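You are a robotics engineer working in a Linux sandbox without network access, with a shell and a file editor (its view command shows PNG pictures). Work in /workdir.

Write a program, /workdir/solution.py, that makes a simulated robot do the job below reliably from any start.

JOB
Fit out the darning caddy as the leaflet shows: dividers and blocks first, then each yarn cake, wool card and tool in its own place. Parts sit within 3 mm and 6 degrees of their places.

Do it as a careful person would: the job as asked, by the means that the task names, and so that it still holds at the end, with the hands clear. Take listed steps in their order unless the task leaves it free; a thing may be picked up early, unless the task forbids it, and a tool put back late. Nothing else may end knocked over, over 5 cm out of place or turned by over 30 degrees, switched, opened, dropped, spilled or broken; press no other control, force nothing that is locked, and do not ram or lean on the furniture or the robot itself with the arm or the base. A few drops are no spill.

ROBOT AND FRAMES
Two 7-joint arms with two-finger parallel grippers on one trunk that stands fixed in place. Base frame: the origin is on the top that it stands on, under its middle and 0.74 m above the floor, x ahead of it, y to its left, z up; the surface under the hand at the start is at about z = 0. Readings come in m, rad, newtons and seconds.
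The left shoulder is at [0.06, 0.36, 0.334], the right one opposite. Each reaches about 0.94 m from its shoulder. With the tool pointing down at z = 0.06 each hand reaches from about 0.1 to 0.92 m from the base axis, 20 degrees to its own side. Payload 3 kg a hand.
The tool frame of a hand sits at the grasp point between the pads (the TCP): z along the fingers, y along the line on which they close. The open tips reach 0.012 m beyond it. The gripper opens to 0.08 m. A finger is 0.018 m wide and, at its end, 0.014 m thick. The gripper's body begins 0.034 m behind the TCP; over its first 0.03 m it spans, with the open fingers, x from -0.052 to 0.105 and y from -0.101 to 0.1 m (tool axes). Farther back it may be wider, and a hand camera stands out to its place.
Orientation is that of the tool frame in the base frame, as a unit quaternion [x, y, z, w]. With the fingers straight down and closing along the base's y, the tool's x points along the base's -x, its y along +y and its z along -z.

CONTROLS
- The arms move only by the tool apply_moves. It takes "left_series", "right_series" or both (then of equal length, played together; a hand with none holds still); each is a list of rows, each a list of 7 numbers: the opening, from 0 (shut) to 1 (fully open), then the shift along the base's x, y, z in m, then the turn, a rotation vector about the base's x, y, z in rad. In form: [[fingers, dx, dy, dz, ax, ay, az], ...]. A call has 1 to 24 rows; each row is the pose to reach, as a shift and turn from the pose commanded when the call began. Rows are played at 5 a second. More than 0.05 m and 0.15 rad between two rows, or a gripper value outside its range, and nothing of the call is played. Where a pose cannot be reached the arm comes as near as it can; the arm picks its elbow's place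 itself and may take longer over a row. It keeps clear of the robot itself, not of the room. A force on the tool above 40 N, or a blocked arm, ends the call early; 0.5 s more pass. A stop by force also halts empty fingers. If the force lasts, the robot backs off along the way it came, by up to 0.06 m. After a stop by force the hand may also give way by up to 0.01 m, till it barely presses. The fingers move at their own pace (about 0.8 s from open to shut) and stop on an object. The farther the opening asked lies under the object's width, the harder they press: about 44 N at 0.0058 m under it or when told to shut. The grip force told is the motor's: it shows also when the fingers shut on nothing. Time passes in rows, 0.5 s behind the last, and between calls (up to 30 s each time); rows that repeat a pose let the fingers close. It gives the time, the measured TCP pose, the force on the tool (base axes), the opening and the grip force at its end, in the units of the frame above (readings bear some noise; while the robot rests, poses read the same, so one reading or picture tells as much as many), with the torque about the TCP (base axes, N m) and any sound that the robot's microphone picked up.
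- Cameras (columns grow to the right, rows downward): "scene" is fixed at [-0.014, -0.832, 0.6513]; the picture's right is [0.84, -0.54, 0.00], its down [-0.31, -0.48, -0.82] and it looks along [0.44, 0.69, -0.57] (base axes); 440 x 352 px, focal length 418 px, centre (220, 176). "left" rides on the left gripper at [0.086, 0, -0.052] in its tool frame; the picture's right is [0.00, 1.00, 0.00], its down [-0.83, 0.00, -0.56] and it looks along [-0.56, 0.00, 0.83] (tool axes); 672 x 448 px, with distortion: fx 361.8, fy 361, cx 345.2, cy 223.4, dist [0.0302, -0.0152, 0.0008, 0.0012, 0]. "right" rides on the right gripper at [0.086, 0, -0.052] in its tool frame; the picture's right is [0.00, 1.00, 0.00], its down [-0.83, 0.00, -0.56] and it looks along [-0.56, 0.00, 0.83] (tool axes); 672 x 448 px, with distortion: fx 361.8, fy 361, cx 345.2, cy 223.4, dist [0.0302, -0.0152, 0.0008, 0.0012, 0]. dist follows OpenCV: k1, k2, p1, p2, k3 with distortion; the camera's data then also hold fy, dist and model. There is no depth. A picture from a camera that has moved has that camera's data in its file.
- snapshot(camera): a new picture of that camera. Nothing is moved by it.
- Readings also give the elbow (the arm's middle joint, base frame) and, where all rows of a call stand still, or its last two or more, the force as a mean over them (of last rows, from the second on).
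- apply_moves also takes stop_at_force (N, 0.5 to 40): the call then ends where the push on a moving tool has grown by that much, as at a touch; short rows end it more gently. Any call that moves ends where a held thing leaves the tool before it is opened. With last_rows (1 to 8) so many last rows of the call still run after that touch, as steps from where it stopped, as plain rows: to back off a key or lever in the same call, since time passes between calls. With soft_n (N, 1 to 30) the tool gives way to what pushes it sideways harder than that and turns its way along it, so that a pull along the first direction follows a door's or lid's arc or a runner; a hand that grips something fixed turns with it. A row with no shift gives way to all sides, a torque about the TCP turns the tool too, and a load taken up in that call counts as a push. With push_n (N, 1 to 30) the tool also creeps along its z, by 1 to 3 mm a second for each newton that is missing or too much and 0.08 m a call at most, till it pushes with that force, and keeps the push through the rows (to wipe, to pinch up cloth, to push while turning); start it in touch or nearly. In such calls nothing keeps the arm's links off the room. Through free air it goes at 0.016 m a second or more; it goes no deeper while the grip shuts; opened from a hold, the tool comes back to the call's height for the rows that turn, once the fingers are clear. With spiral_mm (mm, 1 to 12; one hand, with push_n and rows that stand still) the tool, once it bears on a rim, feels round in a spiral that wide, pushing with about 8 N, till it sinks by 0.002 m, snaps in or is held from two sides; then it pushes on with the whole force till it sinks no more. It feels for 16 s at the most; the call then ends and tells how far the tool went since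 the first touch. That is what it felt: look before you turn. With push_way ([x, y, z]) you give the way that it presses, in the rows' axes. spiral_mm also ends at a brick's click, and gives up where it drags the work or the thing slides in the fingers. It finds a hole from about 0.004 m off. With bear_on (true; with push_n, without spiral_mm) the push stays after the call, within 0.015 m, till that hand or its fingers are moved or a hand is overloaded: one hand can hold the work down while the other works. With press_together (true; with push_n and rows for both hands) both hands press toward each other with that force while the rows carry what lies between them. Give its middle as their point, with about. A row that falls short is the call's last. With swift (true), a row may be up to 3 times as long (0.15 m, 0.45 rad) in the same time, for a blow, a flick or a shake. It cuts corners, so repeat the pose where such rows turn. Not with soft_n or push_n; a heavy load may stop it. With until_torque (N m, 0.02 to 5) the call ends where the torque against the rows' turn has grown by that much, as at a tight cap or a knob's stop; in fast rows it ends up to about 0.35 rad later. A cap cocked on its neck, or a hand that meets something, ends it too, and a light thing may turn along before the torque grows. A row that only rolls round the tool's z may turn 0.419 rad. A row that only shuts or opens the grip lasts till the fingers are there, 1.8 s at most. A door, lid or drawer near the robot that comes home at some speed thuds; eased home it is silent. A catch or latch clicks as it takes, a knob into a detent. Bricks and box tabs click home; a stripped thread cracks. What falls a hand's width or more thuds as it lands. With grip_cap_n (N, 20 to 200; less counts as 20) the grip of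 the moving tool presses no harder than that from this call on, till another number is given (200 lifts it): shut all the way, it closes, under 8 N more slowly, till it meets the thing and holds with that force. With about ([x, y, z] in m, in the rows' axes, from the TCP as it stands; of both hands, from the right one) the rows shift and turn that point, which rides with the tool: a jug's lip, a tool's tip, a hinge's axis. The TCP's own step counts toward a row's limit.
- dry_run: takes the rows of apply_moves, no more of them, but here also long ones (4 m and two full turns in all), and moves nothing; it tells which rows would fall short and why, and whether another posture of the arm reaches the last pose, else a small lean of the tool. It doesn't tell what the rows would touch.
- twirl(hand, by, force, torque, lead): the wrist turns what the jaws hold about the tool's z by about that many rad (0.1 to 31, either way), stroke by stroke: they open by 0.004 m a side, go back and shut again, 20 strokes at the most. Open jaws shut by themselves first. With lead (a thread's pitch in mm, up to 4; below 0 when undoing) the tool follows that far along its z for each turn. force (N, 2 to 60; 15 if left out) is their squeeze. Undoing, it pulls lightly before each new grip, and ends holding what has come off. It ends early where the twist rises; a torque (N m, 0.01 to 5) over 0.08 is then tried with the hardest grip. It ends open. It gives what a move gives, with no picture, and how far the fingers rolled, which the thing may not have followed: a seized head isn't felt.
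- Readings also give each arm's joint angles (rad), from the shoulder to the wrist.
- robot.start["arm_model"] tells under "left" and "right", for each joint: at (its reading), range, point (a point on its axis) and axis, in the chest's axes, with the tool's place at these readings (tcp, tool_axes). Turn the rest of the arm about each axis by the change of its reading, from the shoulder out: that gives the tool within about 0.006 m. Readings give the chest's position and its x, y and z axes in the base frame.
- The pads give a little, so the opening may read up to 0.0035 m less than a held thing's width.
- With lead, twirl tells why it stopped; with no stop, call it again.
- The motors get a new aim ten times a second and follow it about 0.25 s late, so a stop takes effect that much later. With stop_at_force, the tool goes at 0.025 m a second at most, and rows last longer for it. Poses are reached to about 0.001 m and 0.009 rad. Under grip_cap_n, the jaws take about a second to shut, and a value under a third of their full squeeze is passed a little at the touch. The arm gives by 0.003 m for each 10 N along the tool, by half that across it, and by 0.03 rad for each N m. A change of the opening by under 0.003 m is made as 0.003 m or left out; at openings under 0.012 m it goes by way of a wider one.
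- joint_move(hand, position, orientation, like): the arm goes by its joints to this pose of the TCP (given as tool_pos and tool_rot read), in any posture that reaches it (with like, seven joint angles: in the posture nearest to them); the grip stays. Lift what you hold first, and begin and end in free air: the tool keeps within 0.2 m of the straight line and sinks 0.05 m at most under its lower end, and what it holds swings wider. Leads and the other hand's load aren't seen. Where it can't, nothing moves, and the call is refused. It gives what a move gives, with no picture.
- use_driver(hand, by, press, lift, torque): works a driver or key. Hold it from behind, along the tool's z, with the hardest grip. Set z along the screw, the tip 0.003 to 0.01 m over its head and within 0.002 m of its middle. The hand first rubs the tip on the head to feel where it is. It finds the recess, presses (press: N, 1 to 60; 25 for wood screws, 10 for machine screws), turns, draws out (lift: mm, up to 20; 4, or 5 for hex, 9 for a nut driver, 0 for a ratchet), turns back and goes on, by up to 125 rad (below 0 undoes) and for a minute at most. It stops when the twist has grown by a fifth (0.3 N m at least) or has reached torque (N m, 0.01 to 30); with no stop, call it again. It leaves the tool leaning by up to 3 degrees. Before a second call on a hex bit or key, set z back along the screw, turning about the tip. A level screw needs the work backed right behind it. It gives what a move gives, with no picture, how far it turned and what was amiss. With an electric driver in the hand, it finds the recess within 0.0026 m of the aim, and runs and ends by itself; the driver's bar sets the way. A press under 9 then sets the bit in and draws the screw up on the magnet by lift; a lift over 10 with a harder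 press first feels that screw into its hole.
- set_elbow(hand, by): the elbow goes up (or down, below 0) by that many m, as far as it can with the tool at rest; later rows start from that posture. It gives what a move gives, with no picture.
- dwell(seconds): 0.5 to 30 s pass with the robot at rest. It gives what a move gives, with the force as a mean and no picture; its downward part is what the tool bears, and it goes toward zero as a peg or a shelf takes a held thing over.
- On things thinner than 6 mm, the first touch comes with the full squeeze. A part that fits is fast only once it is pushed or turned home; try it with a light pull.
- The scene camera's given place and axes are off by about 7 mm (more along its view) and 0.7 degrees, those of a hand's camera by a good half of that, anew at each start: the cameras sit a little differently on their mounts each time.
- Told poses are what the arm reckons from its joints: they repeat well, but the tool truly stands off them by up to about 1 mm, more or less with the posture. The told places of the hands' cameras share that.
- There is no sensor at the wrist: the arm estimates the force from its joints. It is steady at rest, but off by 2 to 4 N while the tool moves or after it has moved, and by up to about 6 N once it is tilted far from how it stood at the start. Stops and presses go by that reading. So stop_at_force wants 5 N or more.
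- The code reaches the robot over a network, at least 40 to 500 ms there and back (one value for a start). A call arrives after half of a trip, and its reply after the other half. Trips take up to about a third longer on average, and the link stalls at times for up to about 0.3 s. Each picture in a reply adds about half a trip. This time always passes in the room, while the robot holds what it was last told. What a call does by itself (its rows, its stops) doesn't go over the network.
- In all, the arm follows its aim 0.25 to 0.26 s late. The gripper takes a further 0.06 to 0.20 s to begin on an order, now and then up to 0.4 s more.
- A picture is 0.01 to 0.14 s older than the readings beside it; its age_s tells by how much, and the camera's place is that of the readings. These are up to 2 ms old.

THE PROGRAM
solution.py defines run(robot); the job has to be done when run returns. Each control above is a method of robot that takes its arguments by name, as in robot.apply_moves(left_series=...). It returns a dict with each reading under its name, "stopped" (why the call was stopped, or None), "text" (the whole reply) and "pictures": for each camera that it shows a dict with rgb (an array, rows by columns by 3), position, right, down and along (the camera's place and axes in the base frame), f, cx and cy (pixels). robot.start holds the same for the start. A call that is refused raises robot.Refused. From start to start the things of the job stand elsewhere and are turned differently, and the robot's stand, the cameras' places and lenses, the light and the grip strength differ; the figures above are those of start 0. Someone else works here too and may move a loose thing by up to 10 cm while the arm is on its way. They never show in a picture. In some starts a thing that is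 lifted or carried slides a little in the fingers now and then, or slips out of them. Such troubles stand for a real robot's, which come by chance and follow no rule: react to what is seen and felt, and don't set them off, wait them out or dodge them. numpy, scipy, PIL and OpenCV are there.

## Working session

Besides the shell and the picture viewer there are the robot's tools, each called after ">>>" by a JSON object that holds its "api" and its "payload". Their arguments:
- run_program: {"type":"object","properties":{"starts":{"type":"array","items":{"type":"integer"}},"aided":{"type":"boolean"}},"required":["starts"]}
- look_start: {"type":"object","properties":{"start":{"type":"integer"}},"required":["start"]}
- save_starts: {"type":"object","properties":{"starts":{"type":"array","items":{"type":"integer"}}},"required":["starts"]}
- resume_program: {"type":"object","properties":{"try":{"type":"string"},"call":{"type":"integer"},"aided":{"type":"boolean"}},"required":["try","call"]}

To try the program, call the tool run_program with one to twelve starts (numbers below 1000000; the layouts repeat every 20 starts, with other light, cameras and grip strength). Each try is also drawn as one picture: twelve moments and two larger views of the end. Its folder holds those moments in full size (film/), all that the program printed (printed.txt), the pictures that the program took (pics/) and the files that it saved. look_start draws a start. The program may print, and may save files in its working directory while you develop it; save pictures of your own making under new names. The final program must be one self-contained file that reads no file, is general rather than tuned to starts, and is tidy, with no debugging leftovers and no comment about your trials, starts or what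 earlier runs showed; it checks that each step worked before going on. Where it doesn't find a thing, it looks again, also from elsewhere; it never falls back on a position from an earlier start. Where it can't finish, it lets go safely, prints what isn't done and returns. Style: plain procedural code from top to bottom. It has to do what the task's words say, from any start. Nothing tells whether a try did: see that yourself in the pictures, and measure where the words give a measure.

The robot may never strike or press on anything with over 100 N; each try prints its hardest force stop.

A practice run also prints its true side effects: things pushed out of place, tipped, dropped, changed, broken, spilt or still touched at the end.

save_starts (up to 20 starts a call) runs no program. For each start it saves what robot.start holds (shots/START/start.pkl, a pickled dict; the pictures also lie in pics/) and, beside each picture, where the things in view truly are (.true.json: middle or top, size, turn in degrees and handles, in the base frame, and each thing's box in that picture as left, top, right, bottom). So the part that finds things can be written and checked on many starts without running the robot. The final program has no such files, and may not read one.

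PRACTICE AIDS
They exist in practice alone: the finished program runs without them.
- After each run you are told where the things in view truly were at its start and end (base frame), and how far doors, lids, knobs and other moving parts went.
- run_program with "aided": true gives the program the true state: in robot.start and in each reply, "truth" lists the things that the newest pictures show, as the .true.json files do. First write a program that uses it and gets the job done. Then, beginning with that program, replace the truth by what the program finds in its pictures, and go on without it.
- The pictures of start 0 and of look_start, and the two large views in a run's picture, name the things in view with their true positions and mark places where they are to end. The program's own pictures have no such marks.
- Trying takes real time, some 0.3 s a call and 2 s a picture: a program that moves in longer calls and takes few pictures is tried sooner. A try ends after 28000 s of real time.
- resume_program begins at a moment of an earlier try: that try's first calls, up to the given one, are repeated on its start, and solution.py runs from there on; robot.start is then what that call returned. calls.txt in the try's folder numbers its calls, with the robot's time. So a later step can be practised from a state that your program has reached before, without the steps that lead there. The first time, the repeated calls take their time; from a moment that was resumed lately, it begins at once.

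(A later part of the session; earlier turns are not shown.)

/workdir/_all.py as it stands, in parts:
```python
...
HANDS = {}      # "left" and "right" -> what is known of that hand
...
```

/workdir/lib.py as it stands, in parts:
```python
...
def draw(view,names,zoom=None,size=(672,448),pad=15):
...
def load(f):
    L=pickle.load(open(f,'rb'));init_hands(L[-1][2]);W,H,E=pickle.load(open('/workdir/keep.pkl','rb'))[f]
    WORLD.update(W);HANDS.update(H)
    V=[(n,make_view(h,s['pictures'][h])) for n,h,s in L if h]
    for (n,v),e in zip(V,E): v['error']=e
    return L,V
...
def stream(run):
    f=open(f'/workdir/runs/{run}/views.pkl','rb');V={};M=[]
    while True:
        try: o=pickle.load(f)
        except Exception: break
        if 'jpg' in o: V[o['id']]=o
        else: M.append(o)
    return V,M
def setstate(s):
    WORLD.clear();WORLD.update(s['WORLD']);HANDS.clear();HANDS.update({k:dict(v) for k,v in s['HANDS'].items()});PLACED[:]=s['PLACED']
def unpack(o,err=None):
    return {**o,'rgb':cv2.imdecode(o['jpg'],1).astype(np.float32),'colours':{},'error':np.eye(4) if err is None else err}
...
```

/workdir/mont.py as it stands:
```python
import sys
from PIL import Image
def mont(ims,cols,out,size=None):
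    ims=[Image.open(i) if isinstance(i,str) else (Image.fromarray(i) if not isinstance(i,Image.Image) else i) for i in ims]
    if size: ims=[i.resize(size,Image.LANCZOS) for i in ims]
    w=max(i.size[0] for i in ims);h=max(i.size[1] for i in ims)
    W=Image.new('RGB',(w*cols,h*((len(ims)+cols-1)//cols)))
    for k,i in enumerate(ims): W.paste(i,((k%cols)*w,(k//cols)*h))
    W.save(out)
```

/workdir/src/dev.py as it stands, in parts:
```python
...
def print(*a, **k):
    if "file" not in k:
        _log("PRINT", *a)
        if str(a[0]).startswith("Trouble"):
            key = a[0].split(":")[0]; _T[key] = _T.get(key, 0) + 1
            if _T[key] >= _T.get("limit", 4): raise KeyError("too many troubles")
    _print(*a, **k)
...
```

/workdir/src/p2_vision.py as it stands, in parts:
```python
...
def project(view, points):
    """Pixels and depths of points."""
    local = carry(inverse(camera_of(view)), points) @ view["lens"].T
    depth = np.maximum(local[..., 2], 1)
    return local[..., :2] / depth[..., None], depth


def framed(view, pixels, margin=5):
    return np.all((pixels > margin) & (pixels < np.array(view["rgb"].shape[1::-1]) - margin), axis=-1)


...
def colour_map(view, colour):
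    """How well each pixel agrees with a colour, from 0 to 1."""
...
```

```bash
cd /workdir && sed -n 271,540p src/p5_job.py
```

```text
    corners = lattice((-half[0], half[0]), (-half[1], half[1]), [0])
    return carry(inverse(seat_of(name)) @ WORLD[name], corners) - corners


def doubt(views, name):
    """How unsure the foot of a part would remain after fitting it to these views."""
    knowledge = np.eye(6) / 9
    for view in views:
        seen = seen_edges(view, name)
        if seen:
            levers = leverage(seen, WORLD[name]) * seen["weight"][:, None]
            knowledge += levers.T @ levers / 6
    return np.sqrt(np.diag(inverse(knowledge))[:5] @ (1, 1, 0.3, 0.3, 0.3))


def post_watcher(robot, view, name):
    """Bring the free hand to where its camera best adds to the view of the hand that holds a part."""
    holder, side = HANDS[view["side"]], OTHER[view["side"]]
    hand, cloud = HANDS[side], world_cloud()
    point = (WORLD[name][:3, 3] + seat_of(name)[:3, 3]) / 2 + 5 * UP
    hands = hand_solids(holder["tool"], holder["opening"], 1.5)
    options = []
    for tool in [hand["aim"], *viewpoints(side, point, 290, (-25, -10)), *viewpoints(side, point, 350, (-25,))]:
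        if strain(side, tool) < 0.6 and arms_gap(side, tool) > 35 and is_free(side, tool, cloud):
            planned = {**view, "side": side, "told": tool @ hand["mount"], "error": np.eye(4),
                       "hands": hands + hand_solids(tool, FULL_OPENING, 1.5, "fingers")}
            cost = doubt([view, planned], name) + 0.1 * doubt([planned], "caddy") + 0.03 * effort(side, tool, cloud)
            options.append((cost * (0.92 if tool is hand["aim"] else 1), tool))
    for _, tool in sorted(options, key=lambda option: option[0])[:10]:
        if tool is hand["aim"] and hand["fingers"] == FULL_OPENING:
            return
        hand["fingers"] = FULL_OPENING
        way = route(side, hand["aim"], tool)
        if min(arms_gap(side, step) for step in way) > 20 and reachable(robot, side, way):
            play(robot, side, way)
            return rest(robot)


def settle(views, name, plays):
    """Fit a part within the first of the plays, or within another one if that suits much better."""
    frame, results = WORLD[name], []
    for play in plays:
        WORLD[name] = frame
        results.append((refine(views, name, play) - 0.08 * bool(results), WORLD[name]))
    WORLD[name] = max(results, key=lambda result: result[0])[1]


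def measure(robot, side, name, *plays):
    """Fit a part and the things that take it to new views of both hands; gives the part's support."""
    views = [take_view(robot, side), take_view(robot, OTHER[side])]
    if in_view(views[1:], "caddy"):
        known = dict(WORLD)
        refine(views[1:], "caddy", (1.8, 1.8, 1, 0.1, 0.1, 0.3))
        blame_view(views[1], "caddy", known)
    settle(views, name, plays)
    plays = {"caddy": (1.5, 1.5, 0.8, 0.15, 0.15, 0.7), name: plays[0]}
    if SEAT[name][0] != "caddy":
        plays[SEAT[name][0]] = (0.5, 0.5, 0.2, 0.2, 0.2, 0.7)
    elif KIND[name] == "short divider":
        plays["long divider"] = (0.3, 0.3, 0.2, 0.5, 0.5, 0.2)
    fit(views, plays, exact=(side,))
    if HANDS[side]["holds"]:
        HANDS[side]["grasp"] = inverse(HANDS[side]["tool"]) @ WORLD[name]
    return support(views, name)


def rim_height(name):
    """How far above its place a part comes to the narrow part of its way in."""
    seat = seat_of(name)
    narrow = max(1.6, part_gap(name, raised(seat, 8)) + 0.6)
    return next(height for height in range(60, 7, -1) if part_gap(name, raised(seat, height)) < narrow) - 1


def line_up(robot, side, name, height):
    """Hold a part right over its place, at a height."""
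    for _ in range(4):
        shift_hand(robot, side, raised(seat_of(name), height) @ inverse(WORLD[name]))
        if measure(robot, side, name, TRACKING_PLAY, *SLIDING_PLAYS[:2]) < 0.4 * SURE:
            raise RuntimeError(f"the {name} is not to be seen in the fingers")
        offsets = foot_offsets(name)
        if np.abs(offsets[:, :2]).max() < FINE[KIND[name]] and np.ptp(offsets[:, 2]) < 1.5:
            return


def wiggle(robot, side, name, size):
    """Feel round in growing circles, with the push that the hand has."""
    aim, foot = HANDS[side]["aim"], WORLD[name][:3, 3]
    twist = 0 if KIND[name] in ROUND else np.degrees(0.7 * size / shape_of(name)["half"][0])
    play(robot, side, [pose(size * share * heading(67 * step))
                       @ turned(aim, twist * share * np.sin(0.45 * step) * UP, foot)
                       for step, share in enumerate([*np.linspace(0.4, 1, 19), 0.5, 0, 0])])


def lower(robot, side, name, height, step, **options):
    glide(robot, side, raised(HANDS[side]["aim"], height - foot_offsets(name)[:, 2].mean()), step, **options)


def enter(robot, side, name, rim):
    """Lower a part that is lined up past the rim of its place; tells whether it was seen to go in."""
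    lower(robot, side, name, rim - 3, 0.8)
    for size in (0, 1.0, 1.6):
        if size:
            wiggle(robot, side, name, size)
        rest(robot, 0.5)
        measure(robot, side, name, TRACKING_PLAY, IN_HAND_PLAY)
        if foot_offsets(name)[:, 2].max() < rim - 1.2:
            return True
    return False


def sink(robot, side, name, height):
    """Lower a part that has gone in to a height over its place; tells whether it got there."""
    for size in (0, 1.0, 1.6):
        if size:
            glide(robot, side, raised(HANDS[side]["aim"], -2), 1)
            wiggle(robot, side, name, size)
            rest(robot, 0.5)
            measure(robot, side, name, TRACKING_PLAY, IN_HAND_PLAY)
        lower(robot, side, name, height, 2, stop_at_force=8)
        if foot_offsets(name)[:, 2].mean() < height + 4.5:
            return True
    return False


def insert(robot, name, plan):
    side, hand = plan["side"], HANDS[plan["side"]]
    goal, rim = seat_of(name, plan["goal"]), rim_height(name)
    travel(robot, side, raised(goal, rim + 22) @ inverse(hand["grasp"]))
    rest(robot)
    view = take_view(robot, side)
    if refine([view], "caddy", (2, 2, 0.3, 0.05, 0.05, 1)) < SURE:
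        raise RuntimeError("the caddy is not where it was")
    post_watcher(robot, view, name)
    for _ in range(3):
        if measure(robot, side, name, *SLIDING_PLAYS) < 0.5 * SURE:
            raise RuntimeError(f"the {name} is not to be seen in the fingers")
        glide(robot, side, raised(seat_of(name), rim + 10) @ inverse(hand["grasp"]), 3)
        line_up(robot, side, name, rim + 3)
        if enter(robot, side, name, rim) and sink(robot, side, name, plan["drop"]):
            return
        lower(robot, side, name, rim + 12, 3)
        rest(robot)
    raise RuntimeError(f"the {name} does not go into its place")


def set_down(robot, name, goal):
    side = holder_of(name)
    hand = HANDS[side]
    travel(robot, side, raised(goal @ inverse(hand["grasp"]), 35))
    rest(robot)
    settle([take_view(robot, side)], name, SLIDING_PLAYS)
    hand["grasp"] = inverse(hand["tool"]) @ WORLD[name]
    glide(robot, side, raised(goal @ inverse(hand["grasp"]), 22), 4)
    glide(robot, side, raised(hand["aim"], -26), 1.5, stop_at_force=6)


def let_go(robot, side, opening):
    hand = HANDS[side]
    hand["holds"] = None
    set_fingers(robot, side, opening)
    glide(robot, side, raised(hand["aim"], 25), 5)
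    glide(robot, side, raised(hand["aim"], 30), 15)
    rest(robot)


def in_place(name):
    """Cakes and the mushroom have room to stand off; all else is right once it is down in its place."""
    error = inverse(seat_of(name)) @ WORLD[name]
    middle = shape_of(name)["middle"]
    offset = carry(error, middle) - middle
    roomy = KIND[name] in ("cake", "mushroom")
    return (length(offset[:2]) < (2.4 if roomy else 4.5) and offset[2] < 2.8
            and length(turn_of(error)) < (5 if roomy else 8))


# ---------------------------------------------------------------- the job

def move_part(robot, name):
    """Take a part, unless it is held already, and bring it to its place or stand it up on the board."""
    if not holder_of(name):
        MISSES.append(choose_plan(robot, name))
        take(robot, name, MISSES[-1])
    plan = HANDS[holder_of(name)]["plan"]
    if plan["final"]:
        insert(robot, name, plan)
    else:
        set_down(robot, name, plan["goal"])
    let_go(robot, plan["side"], plan["release"])
    if plan["final"]:
        WORLD[name] = seat_of(name)
        if measure(robot, plan["side"], name, SEATED_PLAY) < 0.6 * SURE:
            raise RuntimeError(f"the {name} is not to be seen in its place")
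        if in_place(name):
            PLACED.append(name)
    elif not look_again(robot, name):
        raise RuntimeError(f"the {name} is not to be seen where it was put down")


def back_off(robot):
    """Lift both hands clear of whatever they are near; empty fingers that are shut open a little first."""
    for side, hand in HANDS.items():
        if not hand["holds"] and hand["fingers"] == 0:
            set_fingers(robot, side, max(hand["opening"] + 6, 12.5))
        if hand["aim"][2, 3] < 170:
            glide(robot, side, raised(hand["aim"], 55), 6)


def put_back(robot, name):
    """Return a held part to where it was taken from."""
    plan = HANDS[holder_of(name)]["plan"]
    set_down(robot, name, plan["start"])
    let_go(robot, plan["side"], plan["opening"])


def fit_part(robot, name):
    """Work on one part until it has been seen in its place; tells whether that came about."""
    trouble = name not in WORLD
    for attempt in range(8):
        try:
            if trouble:
                back_off(robot)
                if holder_of(name) and attempt % 3 == 0:
                    put_back(robot, name)
                if not look_again(robot, name):
                    raise RuntimeError(f"the {name} is not to be found")
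            trouble = False
            move_part(robot, name)
        except (RuntimeError, robot.Refused) as error:
            print(f"Trouble with the {name}: {error}.")
            trouble = True
        if name in PLACED:
            return True
    return False


def withdraw(robot):
    """Let go of what is still held, and take both hands out of the way."""
    back_off(robot)
    for side, hand in HANDS.items():
        if hand["holds"]:
            put_back(robot, hand["holds"])
    for side in sorted(HANDS, key=lambda side: -HANDS[side]["tool"][1, 3] * OUTWARD[side]):
        travel(robot, side, parking(side))


def run(robot):
    for state in (WORLD, PLACED, MISSES):
        state.clear()
    HANDS.update({side: {"holds": None, "fix": np.eye(4), "gains": np.ones(3)} for side in OTHER})
    note(robot.start)
    for side, hand in HANDS.items():
        hand.update(aim=hand["tool"], fingers=FULL_OPENING,
                    mount=inverse(hand["tool"]) @ told_camera(robot.start["pictures"][side]))
    try:
        survey(robot)
        for name in SEAT:
            if not fit_part(robot, name):
                break
        withdraw(robot)
    except (RuntimeError, robot.Refused) as error:
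        print(f"Stopped: {error}.")
    missing = [name for name in SEAT if name not in PLACED]
    print(f"Not done: {', '.join(missing)}." if missing else "All parts are in their places.")
```

```bash
cd /workdir && python3 tr.py 022_start35 022_start39 022_start21 | cut -c1-700
```

```text
== 022_start35
   find basket True [366.6 547.7 0.3 yaw -0.1 tilt 0.0] 0.34 v 0 6
57 long divider | L c1.6 66 156s NOTE drop at row 3 of 16 [386.0, 237.0, 142.0] 
   !69 the long divider was dropped for a test.
   <long divider True [379.0 259.2 12.9 yaw -90.2 tilt 0.6] 0.77> 91 205s NOTE long divider True [379.0, 259.0, 39.0] tilt 1 truth d=[-1.0, 1.0, 0.0] tilt 0 R c1.7 51/1.0 34/0.5 28/0.6 0/0.5
127 left short divider | R c2.2 138 287s NOTE drop at row 4 of 18 [318.0, 220.0, 147.0] 
   !141 the left short divider was dropped for a test.
   <left short divider True [305.5 253.6 13.0 yaw 86.1 tilt 0.6] 0.79> 165 344s NOTE left short divider True [305.0, 254.0, 38.0] tilt 1 truth d=[1.0, -3.0, 12.0] tilt 0 R c2.4 G[-4.2,-1.2,13.2][-0.3,0.5,-0.2]s0.84 65/4.5 33/0.5 27/0.6 0/0.3
238 slotted block | L c0.8 249 490s NOTE drop at row 4 of 11 [442.0, 0.0, 144.0] 
   [251 heard: thud]
   
   !252 the slotted block was dropped for a test.
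   <slotted block True [467.6 -2.5 9.0 yaw -7.3 tilt 0.0] 0.86> 274 539s NOTE slotted block True [468.0, -2.0, 31.0] tilt 0 truth d=[0.0, 1.0, -0.0] tilt 0 L c2.5 70/2.1 51/0.8 51/0.2 45/0.1 -0/0.3
321 drilled block | R c0.8 332 637s NOTE drop at row 3 of 11 [469.0, -77.0, 144.0] 
   !335 the drilled block was dropped for a test.
   <drilled block True [497.5 -78.4 9.1 yaw -0.2 tilt 0.0] 0.77> 358 690s NOTE drilled block True [498.0, -78.0, 31.0] tilt 0 truth d=[0.0, -2.0, -0.0] tilt 0 R c1.2 69/1.2 52/0.8 53/0.7 46/0.1 0/0.7
435 red cake | L c2.3 445 861s NOTE drop at row 2 of 17 [447.0, 124.0, 144.0] 
   !448 the red cake was dropped for a test.
   <red cake True [445.5 123.5 9.0 yaw -89.6 tilt 0.0] 0.73> 470 911s NOTE red cake True [446.0, 124.0, 33.0] tilt 0 truth d=[-1.0, 0.0, 0.0] tilt 0 L c1.3 46/1.4 28/0.8 22/1.1 -1/0.5
509 yellow cake | L c0.9 520 1028s NOTE drop at row 11 of 19 [472.0, 128.0, 144.0] 
   [522 heard: thud]
   
   !523 the yellow cake was dropped for a test.
   <yellow cake True [492.0 164.5 9.0 yaw -74.5 tilt 0.0] 0.76> 546 1081s NOTE yellow cake True [492.0, 165.0, 33.0] tilt 0 truth d=[-0.0, 1.0, 0.0] tilt 0 L c0.9 48/0.6 28/0.4 23/0.5 -1/0.3
582 mushroom | R c0.2 593 1186s NOTE drop at row 2 of 26 [480.0, -433.0, 166.0] 
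   !596 the mushroom was dropped for a test.
   <mushroom True [479.9 -431.6 9.0 yaw 2.3 tilt 0.0] 0.66> 618 1233s NOTE mushroom True [480.0, -432.0, 51.0] tilt 0 truth d=[0.0, -1.0, -0.0] tilt 0 R c0.2 42/1.9 26/0.3 18/0.9 0/1.2
654 green card | R c0.2 665 1323s NOTE drop at row 11 of 17 [411.0, -57.0, 164.0] 
   !668 the green card was dropped for a test.
   <green card False  > <green card True [433.9 -87.0 71.4 yaw -88.4 tilt 89.5] 0.77> <green card True [433.8 -86.3 69.3 yaw -88.2 tilt 89.7] 0.75> 704 1409s NOTE green card True [403.0, -87.0, 70.0] tilt 90 truth d=[0.0, -2.0, -2.0] tilt 90 L c2.0 p55 tilt89.7 G[0.4,5.6,-1.9][3.9,-0.2,0.1]s0.72 41/5.5 23/0.6 23/0.6 17/0.8 1/2.2
747 pink card | R c4.0 d12 759 1523s NOTE drop at row 3 of 17 [476.0, -218.0, 188.0] 
   !762 the pink card was dropped for a test.
   <pink card True [474.0 -216.5 13.3 yaw 90.8 tilt 1.6] 0.88> 784 1574s NOTE pink card True [473.0, -216.0, 44.0] tilt 2 truth d=[1.0, -2.0, -0.0] tilt 2 L c4.7 d12 43/1.2 23/0.6 23/0.2 16/0.3 -1/0.8
828 blue card | R c3.9 d12 839 1672s NOTE drop at row 9 of 22 [459.0, -193.0, 188.0] 
   !842 the blue card was dropped for a test.
   <blue card False  > <blue card True [455.2 -223.5 41.8 yaw -90.4 tilt 117.5] 0.79> <blue card True [455.9 -224.1 39.2 yaw -90.1 tilt 116.9] 0.69> 876 1754s NOTE blue card True [428.0, -224.0, 25.0] tilt 117 truth d=[1.0, -1.0, -1.0] tilt 117 
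   !876 neither hand can take the blue card as it lies.
   <blue card False  > <blue card True [400.5 -223.7 12.6 yaw 89.5 tilt 62.1] 0.78> <blue card True [400.7 -223.8 11.2 yaw 89.9 tilt 63.0] 0.69> 909 1838s NOTE blue card True [428.0, -224.0, 25.0] tilt 63 truth d=[1.0, -1.0, -1.0] tilt 117 R c1.5 p75 tilt63.0 43/2.2 22/0.5 17/0.5 W 7/0.6 W 7/1.4 32/1.2 23/0.2 17/0.5 W 7/0.7 W 7/1.0 32/1.1 23/0.5 17/0.2 W 8/0.2 W 8/1.2 
   !1008 the blue card does not go into its place.
   <blue card False  > <blue card True [400.6 -222.5 11.8 yaw 88.9 tilt 61.4] 0.78> <blue card True [456.1 -223.6 39.5 yaw -90.6 tilt 117.0] 0.70> 1054 2110s NOTE blue card True [428.0, -223.0, 25.0] tilt 117 truth d=[1.0, -1.0, -1.0] tilt 117 
   !1054 neither hand can take the blue card as it lies.
   <blue card False  > <blue card True [456.0 -223.0 41.5 yaw -90.9 tilt 116.6] 0.78> <blue card True [456.2 -223.5 39.9 yaw -90.7 tilt 117.0] 0.71> 1087 2191s NOTE blue card True [429.0, -223.0, 26.0] tilt 117 truth d=[0.0, -1.0, -2.0] tilt 117 
   !1087 neither hand can take the blue card as it lies.
   1087 2191s END cpu 284.778441981
== 022_start39
   find teal cake False   v 0 6
   find teal cake False   v 14 8
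218 slotted block | L c0.9 
   [229 stopped in row 7 (left hand): the held thing left the tool; the commanded pose is now the measured one]
   
   !229 the slotted block slipped out of the fingers.
   <slotted block True [437.2 29.5 9.1 yaw 19.2 tilt 0.0] 0.95> 251 492s NOTE slotted block True [437.0, 29.0, 31.0] tilt 0 truth d=[1.0, -1.0, -0.0] tilt 0 R c1.2 69/1.4 51/0.6 45/0.5 0/0.9
296 drilled block | R c1.4 305 574s NOTE drop at row 2 of 13 [475.0, -134.0, 144.0] 
   !308 the drilled block was dropped for a test.
   <drilled block True [473.5 -135.3 9.1 yaw 2.2 tilt 0.0] 0.94> 332 629s NOTE drilled block True [474.0, -135.0, 31.0] tilt 0 truth d=[0.0, -2.0, -0.0] tilt 0 L c1.7 
   [338 left hand out of reach, approached as far as the arm can: row 11 (row 11: joint 1 at its end (1 is at the shoulder); short by 0.014 m and 0.017 rad)]
   
   !338 the left hand was stopped on its way.
   <drilled block True [473.4 -135.3 9.1 yaw 2.1 tilt 0.0] 0.95> 358 688s NOTE drilled block True [473.0, -135.0, 31.0] tilt 0 truth d=[1.0, -2.0, -0.0] tilt 0 R c1.7 71/1.3 52/0.4 46/0.4 0/0.9
396 teal cake | L c2.7 p10 d4 tilt37.8 STILL?0.07 
   !403 the teal cake is not where it was.
   <teal cake False  > <teal cake False  > <teal cake True [456.8 404.7 34.4 yaw 139.6 tilt 26.7] 0.45> <teal cake True [450.6 406.4 33.9 yaw 49.5 tilt 26.6] 0.30> 464 900s NOTE teal cake True [458.0, 414.0, 55.0] tilt 27 truth d=[-3.0, -4.0, -22.0] tilt 0 L c1.0 tilt26.6 STILL?0.11 
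   !472 the teal cake is not where it was.
   <teal cake False  > <teal cake True [457.9 411.8 31.2 yaw -117.7 tilt 25.2] 0.50> <teal cake False  > <teal cake True [455.0 403.5 34.1 yaw 102.2 tilt 34.7] 0.43> 533 1064s NOTE teal cake True [455.0, 417.0, 54.0] tilt 35 truth d=[-0.0, -7.0, -21.0] tilt 0 L c2.8 p20 d4 tilt34.7 STILL?0.13 
   !541 the teal cake is not where it was.
   <teal cake True [465.2 407.7 8.5 yaw -157.9 tilt 16.9] 0.56> <teal cake True [465.1 407.7 8.8 yaw -157.3 tilt 17.1] 0.57> <teal cake False  > <teal cake True [455.0 403.0 35.8 yaw 87.0 tilt 36.3] 0.40> 602 1226s NOTE teal cake True [455.0, 417.0, 55.0] tilt 36 truth d=[0.0, -7.0, -22.0] tilt 0 L c3.5 p10 tilt36.3 STILL?0.10 
   !610 the teal cake is not where it was.
   <teal cake False  > <teal cake True [463.6 424.7 17.9 yaw -110.8 tilt 45.3] 0.48> <teal cake True [455.8 406.2 31.0 yaw 4.8 tilt 17.6] 0.53> <teal cake True [459.0 405.0 37.3 yaw 8.0 tilt 35.9] 0.44> 671 1389s NOTE teal cake True [450.0, 416.0, 57.0] tilt 36 truth d=[5.0, -6.0, -24.0] tilt 0 L c3.4 p20 d4 tilt35.9 STILL?0.01 
   !678 the teal cake is not where it was.
   678 1431s END cpu 267.063218716
== 022_start21
   find basket True [323.9 583.1 -0.0 yaw 0.2 tilt 0.0] 0.33 v 0 6
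95 left short divider | R c2.2 106 214s NOTE drop at row 2 of 18 [289.0, 259.0, 147.0] 
   !109 the left short divider was dropped for a test.
   <left short divider True [289.8 258.7 13.1 yaw 89.4 tilt 1.0] 0.92> 133 266s NOTE left short divider True [290.0, 259.0, 38.0] tilt 1 truth d=[-0.0, 0.0, -0.0] tilt 1 R c2.5 53/3.4 33/0.4 27/0.4 0/0.5
204 slotted block | L c0.9 215 394s NOTE drop at row 13 of 18 [298.0, 29.0, 144.0] 
   !218 the slotted block was dropped for a test.
   <slotted block True [335.1 -87.5 6.6 yaw -0.1 tilt 7.2] 0.70> <slotted block True [314.8 28.7 46.9 yaw -12.1 tilt 0.4] 0.96> 240 441s NOTE slotted block True [315.0, 29.0, 69.0] tilt 0 truth d=[0.0, 1.0, 0.0] tilt 0 R c1.1 71/0.3 52/0.7 46/0.6 0/0.4
276 drilled block | R c1.5 G[0.8,-0.6,-7.4][0.2,-0.1,-0.1]s0.85 64/1.5 51/0.6 45/0.5 0/0.4
310 teal cake | L c2.3 321 598s NOTE drop at row 2 of 24 [380.0, 375.0, 144.0] 
   !324 the teal cake was dropped for a test.
   <teal cake True [380.0 375.0 9.0 yaw -10.1 tilt 0.0] 0.84> 346 642s NOTE teal cake True [380.0, 375.0, 33.0] tilt 0 truth d=[0.0, 0.0, -0.0] tilt 0 L c2.3 50/0.9 29/0.7 19/0.8 -1/0.9
427 yellow cake | L c1.9 436 813s NOTE drop at row 6 of 16 [410.0, 144.0, 144.0] 
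   [438 heard: thud]
   
   !439 the yellow cake was dropped for a test.
   <yellow cake True [420.2 167.5 9.0 yaw 2.4 tilt 0.0] 0.93> 462 862s NOTE yellow cake True [420.0, 167.0, 33.0] tilt 0 truth d=[-0.0, 1.0, -0.0] tilt 0 L c1.8 50/1.8 28/0.7 22/0.5 -1/0.9
498 mushroom | R c0.8 p10 510 960s NOTE drop at row 7 of 30 [411.0, -346.0, 166.0] 
   !513 the mushroom was dropped for a test.
   <mushroom True [393.8 -375.9 59.6 yaw -6.3 tilt 122.3] 0.89> <mushroom True [396.3 -375.2 58.6 yaw 17.0 tilt 119.2] 0.83> 547 1024s NOTE mushroom True [360.0, -380.0, 38.0] tilt 119 truth d=[-1.0, 1.0, -1.0] tilt 122 R c2.2 p135 tilt119.2 REGRASP <mushroom True [402.4 128.5 36.0 yaw -142.7 tilt 102.9] 0.84> <mushroom True [402.0 129.6 37.0 yaw -165.1 tilt 103.3] 0.80> 601 1160s NOTE mushroom True [438.0, 150.0, 27.0] tilt 103 truth d=[-1.0, -1.0, -1.0] tilt 103 L c1.8 p75 tilt103.3 REGRASP <mushroom True [379.9 372.4 9.0 yaw -1.4 tilt 0.0] 0.76> 640 1260s NOTE mushroom True [380.0, 372.0, 51.0] tilt 0 truth d=[0.0, 1.0, -0.0] tilt 0 L c1.3 p10 45/1.2 24/0.7 17/0.5 1/0.6
718 pink card | R c3.9 d12 727 1396s NOTE drop at row 6 of 18 [408.0, -150.0, 188.0] 
   [729 heard: thud]
   
   !730 the pink card was dropped for a test.
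   <pink card False  > <pink card False  > <pink card False  > <pink card False  > <pink card True [330.9 -110.2 42.3 yaw 161.4 tilt 40.2] 0.25> <pink card False  > 816 1569s NOTE pink card False    
   !816 the pink card is not to be found.
   <pink card False  > <pink card False  > <pink card False  > <pink card False  > <pink card False  > 889 1708s NOTE pink card False    
   !889 the pink card is not to be found.
   <pink card False  > <pink card False  > <pink card False  > <pink card False  > <pink card True [327.7 -111.3 39.9 yaw 152.1 tilt 43.0] 0.26> <pink card False  > 974 1885s NOTE pink card False    
   !974 the pink card is not to be found.
   <pink card False  > <pink card False  > <pink card False  > <pink card False  > <pink card False  > 1047 2023s NOTE pink card False    
   !1047 the pink card is not to be found.
   1047 2023s END cpu 411.470157338
```

```bash
cd /workdir && python3 tr.py 022_start40 022_start36 022_start22 | cut -c1-600; cat t3.py sv.py
```

```text
== 022_start40
   find basket True [358.3 534.8 -0.0 yaw 0.1 tilt 0.0] 0.35 v 0 6
58 long divider | L c1.5 67 140s NOTE drop at row 4 of 15 [391.0, 158.0, 142.0] 
   [69 heard: thud]
   
   !70 the long divider was dropped for a test.
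   <long divider True [377.8 211.1 12.9 yaw -89.7 tilt 0.2] 0.84> 92 182s NOTE long divider True [378.0, 211.0, 39.0] tilt 0 truth d=[0.0, -1.0, 0.0] tilt 0 R c1.6 50/2.0 33/0.8 33/1.3 33/0.5 27/0.8 -0/0.4
136 left short divider | R c2.0 147 259s NOTE drop at row 6 of 18 [331.0, 129.0, 147.0] 
   !150 the left short divider was dropped for a test.
   <left short divider True [346.5 210.4 12.6 yaw -86.7 tilt 0.4] 0.52> <left short divider True [425.6 -106.7 27.7 yaw 89.2 tilt 7.5] 0.82> <left short divider True [423.5 -71.6 46.4 yaw -90.0 tilt 23.2] 0.46> 186 344s NOTE left short divider True [414.0, -72.0, 69.0] tilt 23 truth d=[-59.0, -8.0, -26.0] tilt 0 R c0.7 tilt23.2 
   !194 the fingers did not close on the left short divider.
   <left short divider True [300.6 184.4 12.7 yaw -79.5 tilt 3.5] 0.51> <left short divider True [305.0 171.1 22.5 yaw 99.0 tilt 51.9] 0.78> <left short divider True [305.9 170.8 24.7 yaw 98.7 tilt 57.2] 0.82> 231 444s NOTE left short divider True [327.0, 174.0, 38.0] tilt 57 truth d=[-1.0, 0.0, 1.0] tilt 58 
   !231 neither hand can take the left short divider as it lies.
   <left short divider True [344.6 210.4 13.0 yaw -84.4 tilt 2.3] 0.55> <left short divider True [305.0 170.9 22.3 yaw 99.1 tilt 52.5] 0.78> <left short divider True [305.9 170.7 24.5 yaw 98.7 tilt 57.2] 0.82> 269 548s NOTE left short divider True [327.0, 174.0, 38.0] tilt 57 truth d=[-1.0, 0.0, 1.0] tilt 58 
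   !269 neither hand can take the left short divider as it lies.
   <left short divider True [299.7 194.1 12.7 yaw -79.8 tilt 1.6] 0.51> <left short divider True [425.6 -106.4 27.6 yaw 88.9 tilt 9.5] 0.83> <left short divider True [423.4 -76.8 46.4 yaw -90.0 tilt 28.5] 0.47> 302 633s NOTE left short divider True [411.0, -77.0, 68.0] tilt 29 truth d=[-56.0, -3.0, -25.0] tilt 0 R c0.2 p30 tilt28.5 
   !311 the fingers did not close on the left short divider.
   311 654s END cpu 174.578225299
== 022_start36
   find basket True [365.3 632.6 -0.0 yaw -0.0 tilt 0.1] 0.28 v 0 6
128 right short divider | R c1.9 140 243s NOTE drop at row 7 of 18 [335.0, 175.0, 132.0] 
   !143 the right short divider was dropped for a test.
   <right short divider True [376.1 303.6 12.9 yaw 90.5 tilt 0.1] 0.67> <right short divider True [323.5 210.9 17.5 yaw -114.0 tilt 83.8] 0.82> <right short divider True [324.2 211.3 17.2 yaw -113.9 tilt 85.1] 0.92> 180 333s NOTE right short divider True [301.0, 221.0, 19.0] tilt 85 truth d=[-1.0, -0.0, 3.0] tilt 86 L c5.3 p120 tilt85.1 REGRASP <right short divider True [376.0 302.5 13.1 yaw -89.6 tilt 0.3] 0.68> <right short divider True [426.6 -1.8 28.6 yaw -90.2 tilt 6.7] 0.81> 225 426s NOTE right short divider True [424.0, -1.0, 53.0] tilt 7 truth d=[-69.0, 21.0, -10.0] tilt 0 R c0.8 tilt6
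   !233 the fingers did not close on the right short divider.
   <right short divider True [337.5 300.2 13.0 yaw 90.6 tilt 4.7] 0.69> <right short divider True [426.7 18.7 25.5 yaw 89.3 tilt 6.4] 0.82> 257 504s NOTE right short divider True [424.0, 20.0, 50.0] tilt 6 truth d=[-69.0, 0.0, -7.0] tilt 0 L c1.0 tilt6.4 
   !270 the fingers did not close on the right short divider.
   <right short divider True [376.2 305.9 13.0 yaw -89.5 tilt 0.3] 0.71> <right short divider True [268.5 150.8 8.6 yaw -135.9 tilt 91.1] 0.81> <right short divider True [268.5 151.4 9.5 yaw -136.1 tilt 89.9] 0.91> 307 636s NOTE right short divider True [251.0, 169.0, 10.0] tilt 90 truth d=[-0.0, -0.0, 1.0] tilt 90 L c6.8 p115 tilt89.9 REGRASP <right short divider True [376.2 302.8 12.9 yaw -89.7 tilt 0.2] 0.67> <right short divider True [274.2 -145.8 9.4 yaw -90.0 tilt 90.2] 0.89> <right short divider True [273.8 -146.1 11.1 yaw -90.3 tilt 89.2] 0.92> 363 765s NOTE right short divider True [2
   !431 there is no room for the fingers round the right short divider.
   <right short divider True [376.2 305.8 13.2 yaw 90.3 tilt 0.2] 0.65> <right short divider True [268.8 200.4 9.1 yaw -45.1 tilt 92.7] 0.89> <right short divider True [269.5 201.6 7.6 yaw -45.0 tilt 86.3] 0.83> 468 1015s NOTE right short divider True [252.0, 184.0, 9.0] tilt 86 truth d=[-1.0, -1.0, 2.0] tilt 90 
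   !468 neither hand can take the right short divider as it lies.
   468 1015s END cpu 254.610107353
== 022_start22
58 long divider | R c1.7 54/1.9 33/0.8 33/1.3 33/0.9 33/0.4 26/0.6 0/0.6
108 left short divider | R c2.2 STILL?0.23 
   !115 the left short divider is not where it was.
   <left short divider True [287.6 261.1 13.5 yaw 89.6 tilt 0.8] 0.87> 138 254s NOTE left short divider True [287.0, 261.0, 39.0] tilt 1 truth d=[1.0, -1.0, -1.0] tilt 0 R c2.5 147 268s NOTE drop at row 5 of 22 [298.0, 213.0, 147.0] 
   !150 the left short divider was dropped for a test.
   <left short divider True [289.9 241.8 13.2 yaw -81.7 tilt 2.7] 0.78> 174 318s NOTE left short divider True [290.0, 243.0, 38.0] tilt 3 truth d=[3.0, -5.0, 12.0] tilt 0 R c1.7 G[1.8,0.3,13.1][-0.0,-0.1,-0.0]s0.82 65/1.2 33/0.8 33/0.2 27/0.5 -0/0.3
286 drilled block | R c1.4 297 501s NOTE drop at row 4 of 13 [406.0, -108.0, 144.0] 
   !300 the drilled block was dropped for a test.
   <drilled block True [432.5 -117.7 9.2 yaw -49.1 tilt 0.0] 0.91> 323 547s NOTE drilled block True [433.0, -118.0, 31.0] tilt 0 truth d=[0.0, -1.0, -0.0] tilt 0 L c1.7 73/0.6 52/1.2 52/0.6 46/0.5 -0/0.9
368 teal cake | L c1.0 377 636s NOTE drop at row 7 of 24 [493.0, 266.0, 144.0] 
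   !380 the teal cake was dropped for a test.
   <teal cake False  > <teal cake True [494.5 293.3 61.5 yaw -86.9 tilt 2.4] 0.84> 404 686s NOTE teal cake True [494.0, 293.0, 85.0] tilt 2 truth d=[0.0, -1.0, -4.0] tilt 0 L c1.0 47/2.1 27/1.2 29/0.2 22/0.3 -1/0.8
449 red cake | L c1.3 458 795s NOTE drop at row 2 of 20 [411.0, 143.0, 144.0] 
   !461 the red cake was dropped for a test.
   <red cake True [410.4 145.4 9.0 yaw -2.4 tilt 0.0] 0.69> 484 840s NOTE red cake True [410.0, 145.0, 33.0] tilt 0 truth d=[-0.0, -2.0, -0.0] tilt 0 L c2.2 47/0.5 27/0.7 22/0.9 -1/1.2
524 yellow cake | L c0.9 533 936s NOTE drop at row 13 of 18 [372.0, 65.0, 144.0] 
   !536 the yellow cake was dropped for a test.
   <yellow cake True [401.3 100.0 9.0 yaw 0.9 tilt 0.0] 0.80> 560 987s NOTE yellow cake True [401.0, 100.0, 33.0] tilt 0 truth d=[-0.0, -2.0, -0.0] tilt 0 L c1.8 51/1.1 28/0.9 22/0.7 -1/0.2
596 mushroom | R c1.0 607 1078s NOTE drop at row 14 of 27 [391.0, -206.0, 166.0] 
   !610 the mushroom was dropped for a test.
   <mushroom True [382.3 -228.1 32.3 yaw 0.7 tilt 105.7] 0.41> <mushroom True [380.5 -228.2 32.3 yaw -167.3 tilt 74.6] 0.86> <mushroom True [379.9 -227.5 32.0 yaw -163.8 tilt 71.5] 0.79> 646 1163s NOTE mushroom True [340.0, -228.0, 45.0] tilt 72 truth d=[1.0, -1.0, -4.0] tilt 76 L c3.3 p75 tilt71.5 REGRASP 
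   !658 there is no room for the fingers round the mushroom.
   <mushroom True [381.3 -227.7 49.1 yaw -11.9 tilt 108.2] 0.52> <mushroom True [380.7 -228.1 33.0 yaw 173.4 tilt 75.8] 0.84> <mushroom True [380.1 -227.5 32.4 yaw -176.2 tilt 72.7] 0.80> 692 1278s NOTE mushroom True [340.0, -228.0, 45.0] tilt 73 truth d=[1.0, -1.0, -4.0] tilt 76 R c3.5 p85 tilt72.7 REGRASP G[26.7,0.9,-1.7][-0.0,-21.6,0.3]s0.43 <mushroom True [462.4 140.3 9.0 yaw 0.3 tilt 0.0] 0.66> 737 1373s NOTE mushroom True [462.0, 140.0, 51.0] tilt 0 truth d=[-0.0, -3.0, -0.0] tilt 0 L c0.4 45/1.2 25/0.2 19/0.3 1/0.2
776 green card | R c0.4 787 1455s NOTE drop at row 4 of 18 [424.0, -238.0, 164.0] 
   !790 the green card was dropped for a test.
   <green card True [424.2 -292.1 13.1 yaw -94.5 tilt 2.3] 0.55> <green card True [422.1 -281.4 12.7 yaw -94.6 tilt 18.1] 0.65> <green card True [424.0 -268.9 29.2 yaw -95.3 tilt 37.9] 0.80> 825 1530s NOTE green card True [425.0, -288.0, 54.0] tilt 38 truth d=[1.0, -0.0, -3.0] tilt 38 R c1.3 p20 tilt37.9 43/0.6 23/0.3 17/0.5 -0/4.4
863 pink card | R c4.0 d12 STILL?0.28 872 1596s NOTE drop at row 6 of 18 [406.0, -150.0, 188.0] 
   [874 heard: thud]
   
   !875 the pink card was dropped for a test.
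   <pink card False  > <pink card True [331.9 -109.2 39.6 yaw -178.7 tilt 45.2] 0.30> <pink card False  > <pink card False  > <pink card True [333.0 -106.3 39.4 yaw 175.1 tilt 41.7] 0.33> <pink card True [338.2 -69.8 47.2 yaw -9.0 tilt 38.9] 0.27> 961 1761s NOTE pink card True [334.0, -89.0, 71.0] tilt 39 truth d=[80.0, -54.0, -40.0] tilt 90 R c0.7 p45 tilt38.9 STILL?0.13 
   !966 the pink card is not where it was.
   <pink card False  > <pink card True [330.0 -107.4 54.2 yaw 164.7 tilt 48.2] 0.36> <pink card False  > <pink card False  > <pink card True [325.1 -69.9 38.9 yaw 24.0 tilt 31.5] 0.38> <pink card True [321.1 -71.8 38.2 yaw 30.5 tilt 33.2] 0.32> 1051 1927s NOTE pink card True [332.0, -85.0, 64.0] tilt 33 truth d=[82.0, -58.0, -33.0] tilt 90 R c0.5 p25 tilt33.2 STILL?0.12 
   !1056 the pink card is not where it was.
   <pink card False  > <pink card True [334.3 -108.6 39.7 yaw 178.2 tilt 43.8] 0.32> <pink card False  > <pink card False  > <pink card True [333.1 -106.3 38.9 yaw 174.4 tilt 41.1] 0.33> <pink card True [340.0 -69.7 46.9 yaw -15.7 tilt 38.6] 0.29> 1142 2091s NOTE pink card True [335.0, -88.0, 71.0] tilt 39 truth d=[79.0, -55.0, -40.0] tilt 90 R c1.1 p60 tilt38.6 STILL?0.02 
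   !1155 the pink card is not where it was.
   <pink card False  > <pink card True [330.4 -106.2 42.8 yaw 166.5 tilt 44.0] 0.38> <pink card False  > <pink card False  > <pink card True [315.9 -86.6 42.6 yaw 82.9 tilt 45.2] 0.38> <pink card True [334.1 -66.0 39.9 yaw 1.3 tilt 41.3] 0.30> 1240 2266s NOTE pink card True [336.0, -86.0, 63.0] tilt 41 truth d=[78.0, -57.0, -32.0] tilt 90 R c1.5 p40 tilt41.3 STILL?0.10 
   !1257 the pink card is not where it was.
   1257 2283s END cpu 427.356103767
from lib import *
def top(name,n=3):
    t=time.time()
    for planner in (plans_to_seat, plans_to_stand, plans_to_lay):
        plans=planner(name); print(name,planner.__name__,len(plans),round(time.time()-t,1))
        first=plans[:1]
        for _ in range(n):
            if not plans: break
            p=plans[0]; print('  ',p['side'],round(p['cost'],1),p['width'],p['opening'],p['release'],p['drop'],p['grip'][:3,3],round(angle_between(p['grip'][:3,2],-UP)),polar(p['side'],p['start']@p['grip']).round(),polar(p['side'],p['goal']@p['grip']).round(),show(p['goal']),p['goal'][:3,2])
            plans=[o for o in plans if o['side']!=p['side'] or not alike(o['grip'],p['grip'])]
        if first: return first[0]
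def last(run,k=-1): setstate(pickle.load(open(sorted(glob.glob(f'runs/{run}/state_*.pkl'),key=lambda f:int(f.split('_')[-1][:-4]))[k],'rb')))
if __name__=='__main__':
    last('018_start34'); p=top('yellow cake')
    if p and p['goal'][2,2]<.5: WORLD['yellow cake']=p['goal']; top('yellow cake')
    last('018_start23'); p=top('mushroom')
    if p and p['goal'][2,2]<.5: WORLD['mushroom']=p['goal']; top('mushroom')
    last('018_start48',5); top('teal cake')
    last('018_start48',12); top('latch hook')
from lib import *
run=sys.argv[1];V,M=stream(run);out=[]
for a in sys.argv[2:]:
    m,vs=at_mark(V,M,int(a));name=m['tag'].split(' ',1)[1]
    out+=[draw(v,[name,SEAT[name][0]],[name],size=(420,300),pad=40) for v in vs]
mont(out,4,'v/a.png',(420,300))
```

```bash
cd /workdir && grep -n "find" runs/022_start39/trace.txt | head -40 | cut -c1-150; cat > t8.py <<'EOF'
from lib import *
V,M=stream('022_start39')
m=M[0];setstate(m);print(m['tag'],{s:h['gains'] for s,h in HANDS.items()})
out=[]
for i in (0,1):
    v=unpack(V[i]); out.append(np.clip(v['rgb'],0,255).astype(np.uint8)[::-1,::-1]); out.append((np.dstack([colour_map(v,'teal')]*3)*255).astype(np.uint8)[::-1,::-1])
    px=project(v,np.array([[455,410,57.]]))[0][0].astype(int); print(px)
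    if framed(v,px):
        c=v['rgb'][px[1]-3:px[1]+4,px[0]-3:px[0]+4].mean((0,1)); print(c, cv2.cvtColor((c*HANDS[v['side']]['gains']/255)[None,None].astype(np.float32),cv2.COLOR_RGB2HSV))
mont(out,2,'v/a.png',(560,373))
EOF
python3 t8.py
```

```text
1:[22 47s]   find caddy True [310.2 -30.0 8.4 yaw 0.5 tilt 0.1] 0.55 v 0 6
2:[22 47s]   find leaflet True [523.0 -27.2 1.7 yaw -0.1 tilt 55.0] 0.45 v 0 6
3:[57 108s]   find leaflet True [529.3 -30.5 1.9 yaw 0.0 tilt 55.0] 0.76 v 0 6
4:[57 108s]   find board True [333.4 -30.0 -0.1 yaw 0.1 tilt 0.0] 0.81 v 0 6
5:[57 108s]   find card stand True [424.9 -284.3 8.3 yaw -0.0 tilt 0.1] 0.94 v 0 6
6:[57 108s]   find tool stand True [294.7 -269.2 10.2 yaw 0.0 tilt 0.1] 0.90 v 0 6
7:[57 108s]   find basket True [322.7 547.1 0.1 yaw -0.0 tilt 0.0] 0.42 v 0 6
8:[57 108s]   find slotted block True [437.8 28.9 9.1 yaw 19.9 tilt 0.1] 0.94 v 0 14
9:[57 108s]   find drilled block True [475.8 -135.1 9.0 yaw 2.4 tilt 0.0] 0.89 v 0 14
10:[57 108s]   find rack True [289.8 260.5 9.9 yaw 0.1 tilt 0.0] 0.76 v 0 14
11:[57 108s]   find long divider True [327.6 260.5 13.1 yaw -90.0 tilt 0.2] 0.86 v 0 6
12:[57 108s]   find left short divider True [289.8 260.6 13.1 yaw 90.1 tilt 0.1] 0.89 v 0 6
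13:[57 108s]   find right short divider True [251.9 260.6 13.2 yaw 90.0 tilt 0.2] 0.88 v 0 6
14:[57 108s]   find teal cake False   v 0 6
15:[57 108s]   find teal cake True [462.9 425.4 19.7 yaw -121.3 tilt 45.5] 0.51 v 0 6
16:[84 186s]   find teal cake False   v 14 8
17:[96 216s]   find teal cake True [455.2 403.5 37.0 yaw 86.3 tilt 37.8] 0.38 v 22 3
18:[96 216s]   find red cake True [448.4 116.6 9.0 yaw 2.5 tilt 0.0] 0.77 v 0 6
19:[96 216s]   find yellow cake True [415.6 309.5 9.0 yaw -99.7 tilt 0.0] 0.90 v 0 6
20:[96 216s]   find mushroom True [384.9 -478.8 9.0 yaw -1.5 tilt 0.0] 0.77 v 0 6
21:[96 216s]   find green card True [424.6 -284.3 13.2 yaw 90.2 tilt 2.6] 0.82 v 0 6
22:[96 216s]   find pink card True [423.3 -218.3 12.9 yaw -89.7 tilt 1.2] 0.85 v 0 6
23:[96 216s]   find blue card True [424.8 -350.7 13.0 yaw -89.9 tilt 2.8] 0.89 v 0 6
24:[96 216s]   find latch hook True [294.8 -291.6 13.3 yaw 0.8 tilt 0.3] 0.68 v 0 6
25:[96 216s]   find crochet hook True [295.1 -203.6 13.3 yaw -0.1 tilt 0.4] 0.52 v 0 6
26:[96 216s]   find loom pick True [295.0 -335.4 13.0 yaw 0.1 tilt 0.1] 0.67 v 0 6
27:[96 216s]   find needle case True [294.3 -247.2 12.8 yaw -0.2 tilt 0.7] 0.79 v 0 6
79:[251 492s]   find slotted block True [437.2 29.5 9.1 yaw 19.2 tilt 0.0] 0.95 v 62 6
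105:[332 629s]   find drilled block True [473.5 -135.3 9.1 yaw 2.2 tilt 0.0] 0.94 v 79 6
110:[358 688s]   find drilled block True [473.4 -135.3 9.1 yaw 2.1 tilt 0.0] 0.95 v 85 6
132:[424 808s]   find teal cake False   v 102 6
133:[424 808s]   find teal cake False   v 102 6
134:[452 871s]   find teal cake True [456.8 404.7 34.4 yaw 139.6 tilt 26.7] 0.45 v 108 8
135:[464 900s]   find teal cake True [450.6 406.4 33.9 yaw 49.5 tilt 26.6] 0.30 v 116 3
140:[493 970s]   find teal cake False   v 120 6
141:[493 970s]   find teal cake True [457.9 411.8 31.2 yaw -117.7 tilt 25.2] 0.50 v 120 6
142:[521 1034s]   find teal cake False   v 126 8
143:[533 1064s]   find teal cake True [455.0 403.5 34.1 yaw 102.2 tilt 34.7] 0.43 v 134 3
148:[562 1132s]   find teal cake True [465.2 407.7 8.5 yaw -157.9 tilt 16.9] 0.56 v 138 6
149:[562 1132s]   find teal cake True [465.1 407.7 8.8 yaw -157.3 tilt 17.1] 0.57 v 138 6
survey {'left': array([0.93, 1.  , 1.08]), 'right': array([0.95, 1.  , 1.06])}
[329 241]
[ 3.37 55.92 51.27] [[[178.98   0.94   0.22]]]
[521 239]
[ 24.45 105.06  98.27] [[[180.29   0.79   0.42]]]
```

View /workdir/v/a.png

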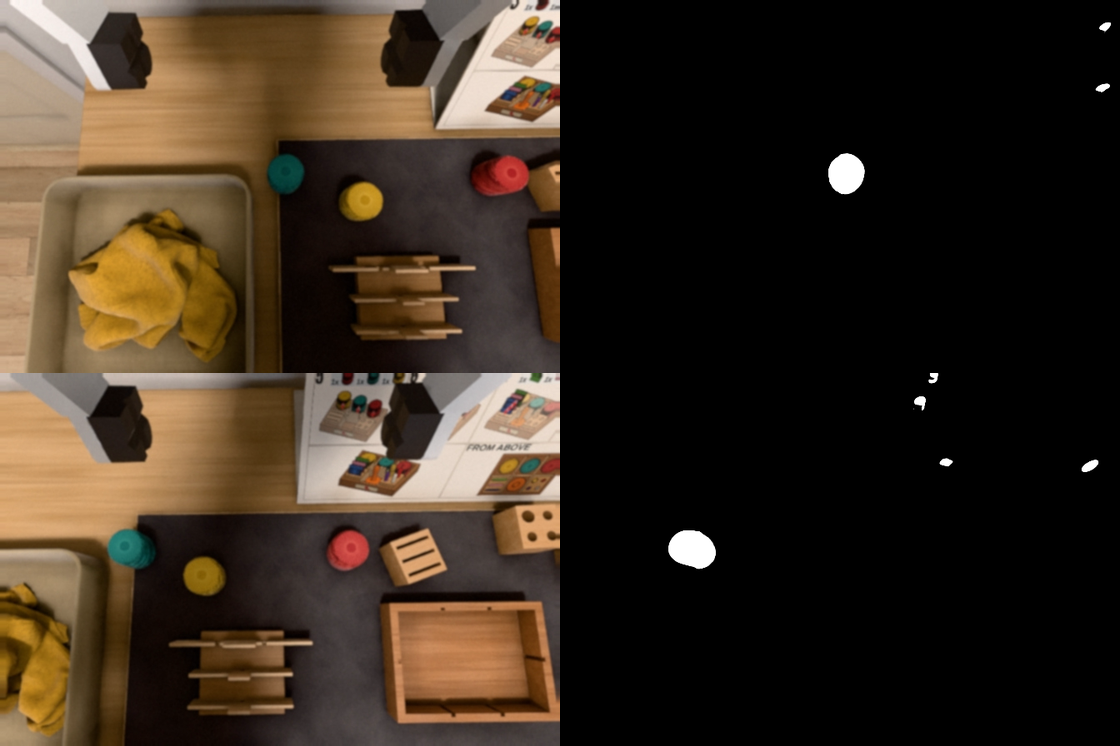

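```bash
cd /workdir && ls shots | head -30; python3 - <<'EOF'
import json,glob,numpy as np
for s in range(20):
    seen={}
    for f in glob.glob(f'shots/{s}/pics/*.true.json'):
        d=json.load(open(f))
        L=d if isinstance(d,list) else d.get('things',d)
        for t in L:
            if any(k in t['name'] for k in('basket','board','mat','sock','cloth')): seen[t['name']]=t
    print(s,[(k,np.round(np.array(t.get('centre',t.get('top')))*1000).tolist(),np.round(np.array(t['size'])*1000).tolist(),t.get('turn')) for k,t in seen.items() if 'basket' in k])
print(seen)
EOF
cat > t8.py <<'EOF'
from lib import *
V,M=stream('022_start39')
m=M[0];setstate(m)
out=[draw(unpack(V[i]),['basket','board']) for i in (0,1)]
mont(out,2,'v/a.png',(672,448))
EOF
python3 t8.py
```

```text
0
1
10
11
12
13
14
15
16
17
18
19
2
3
4
5
6
7
8
9
0 []
1 []
2 []
3 []
4 []
5 []
6 []
7 []
8 []
9 []
10 []
11 []
12 []
13 []
14 []
15 []
16 []
17 []
18 []
19 []
{}
```

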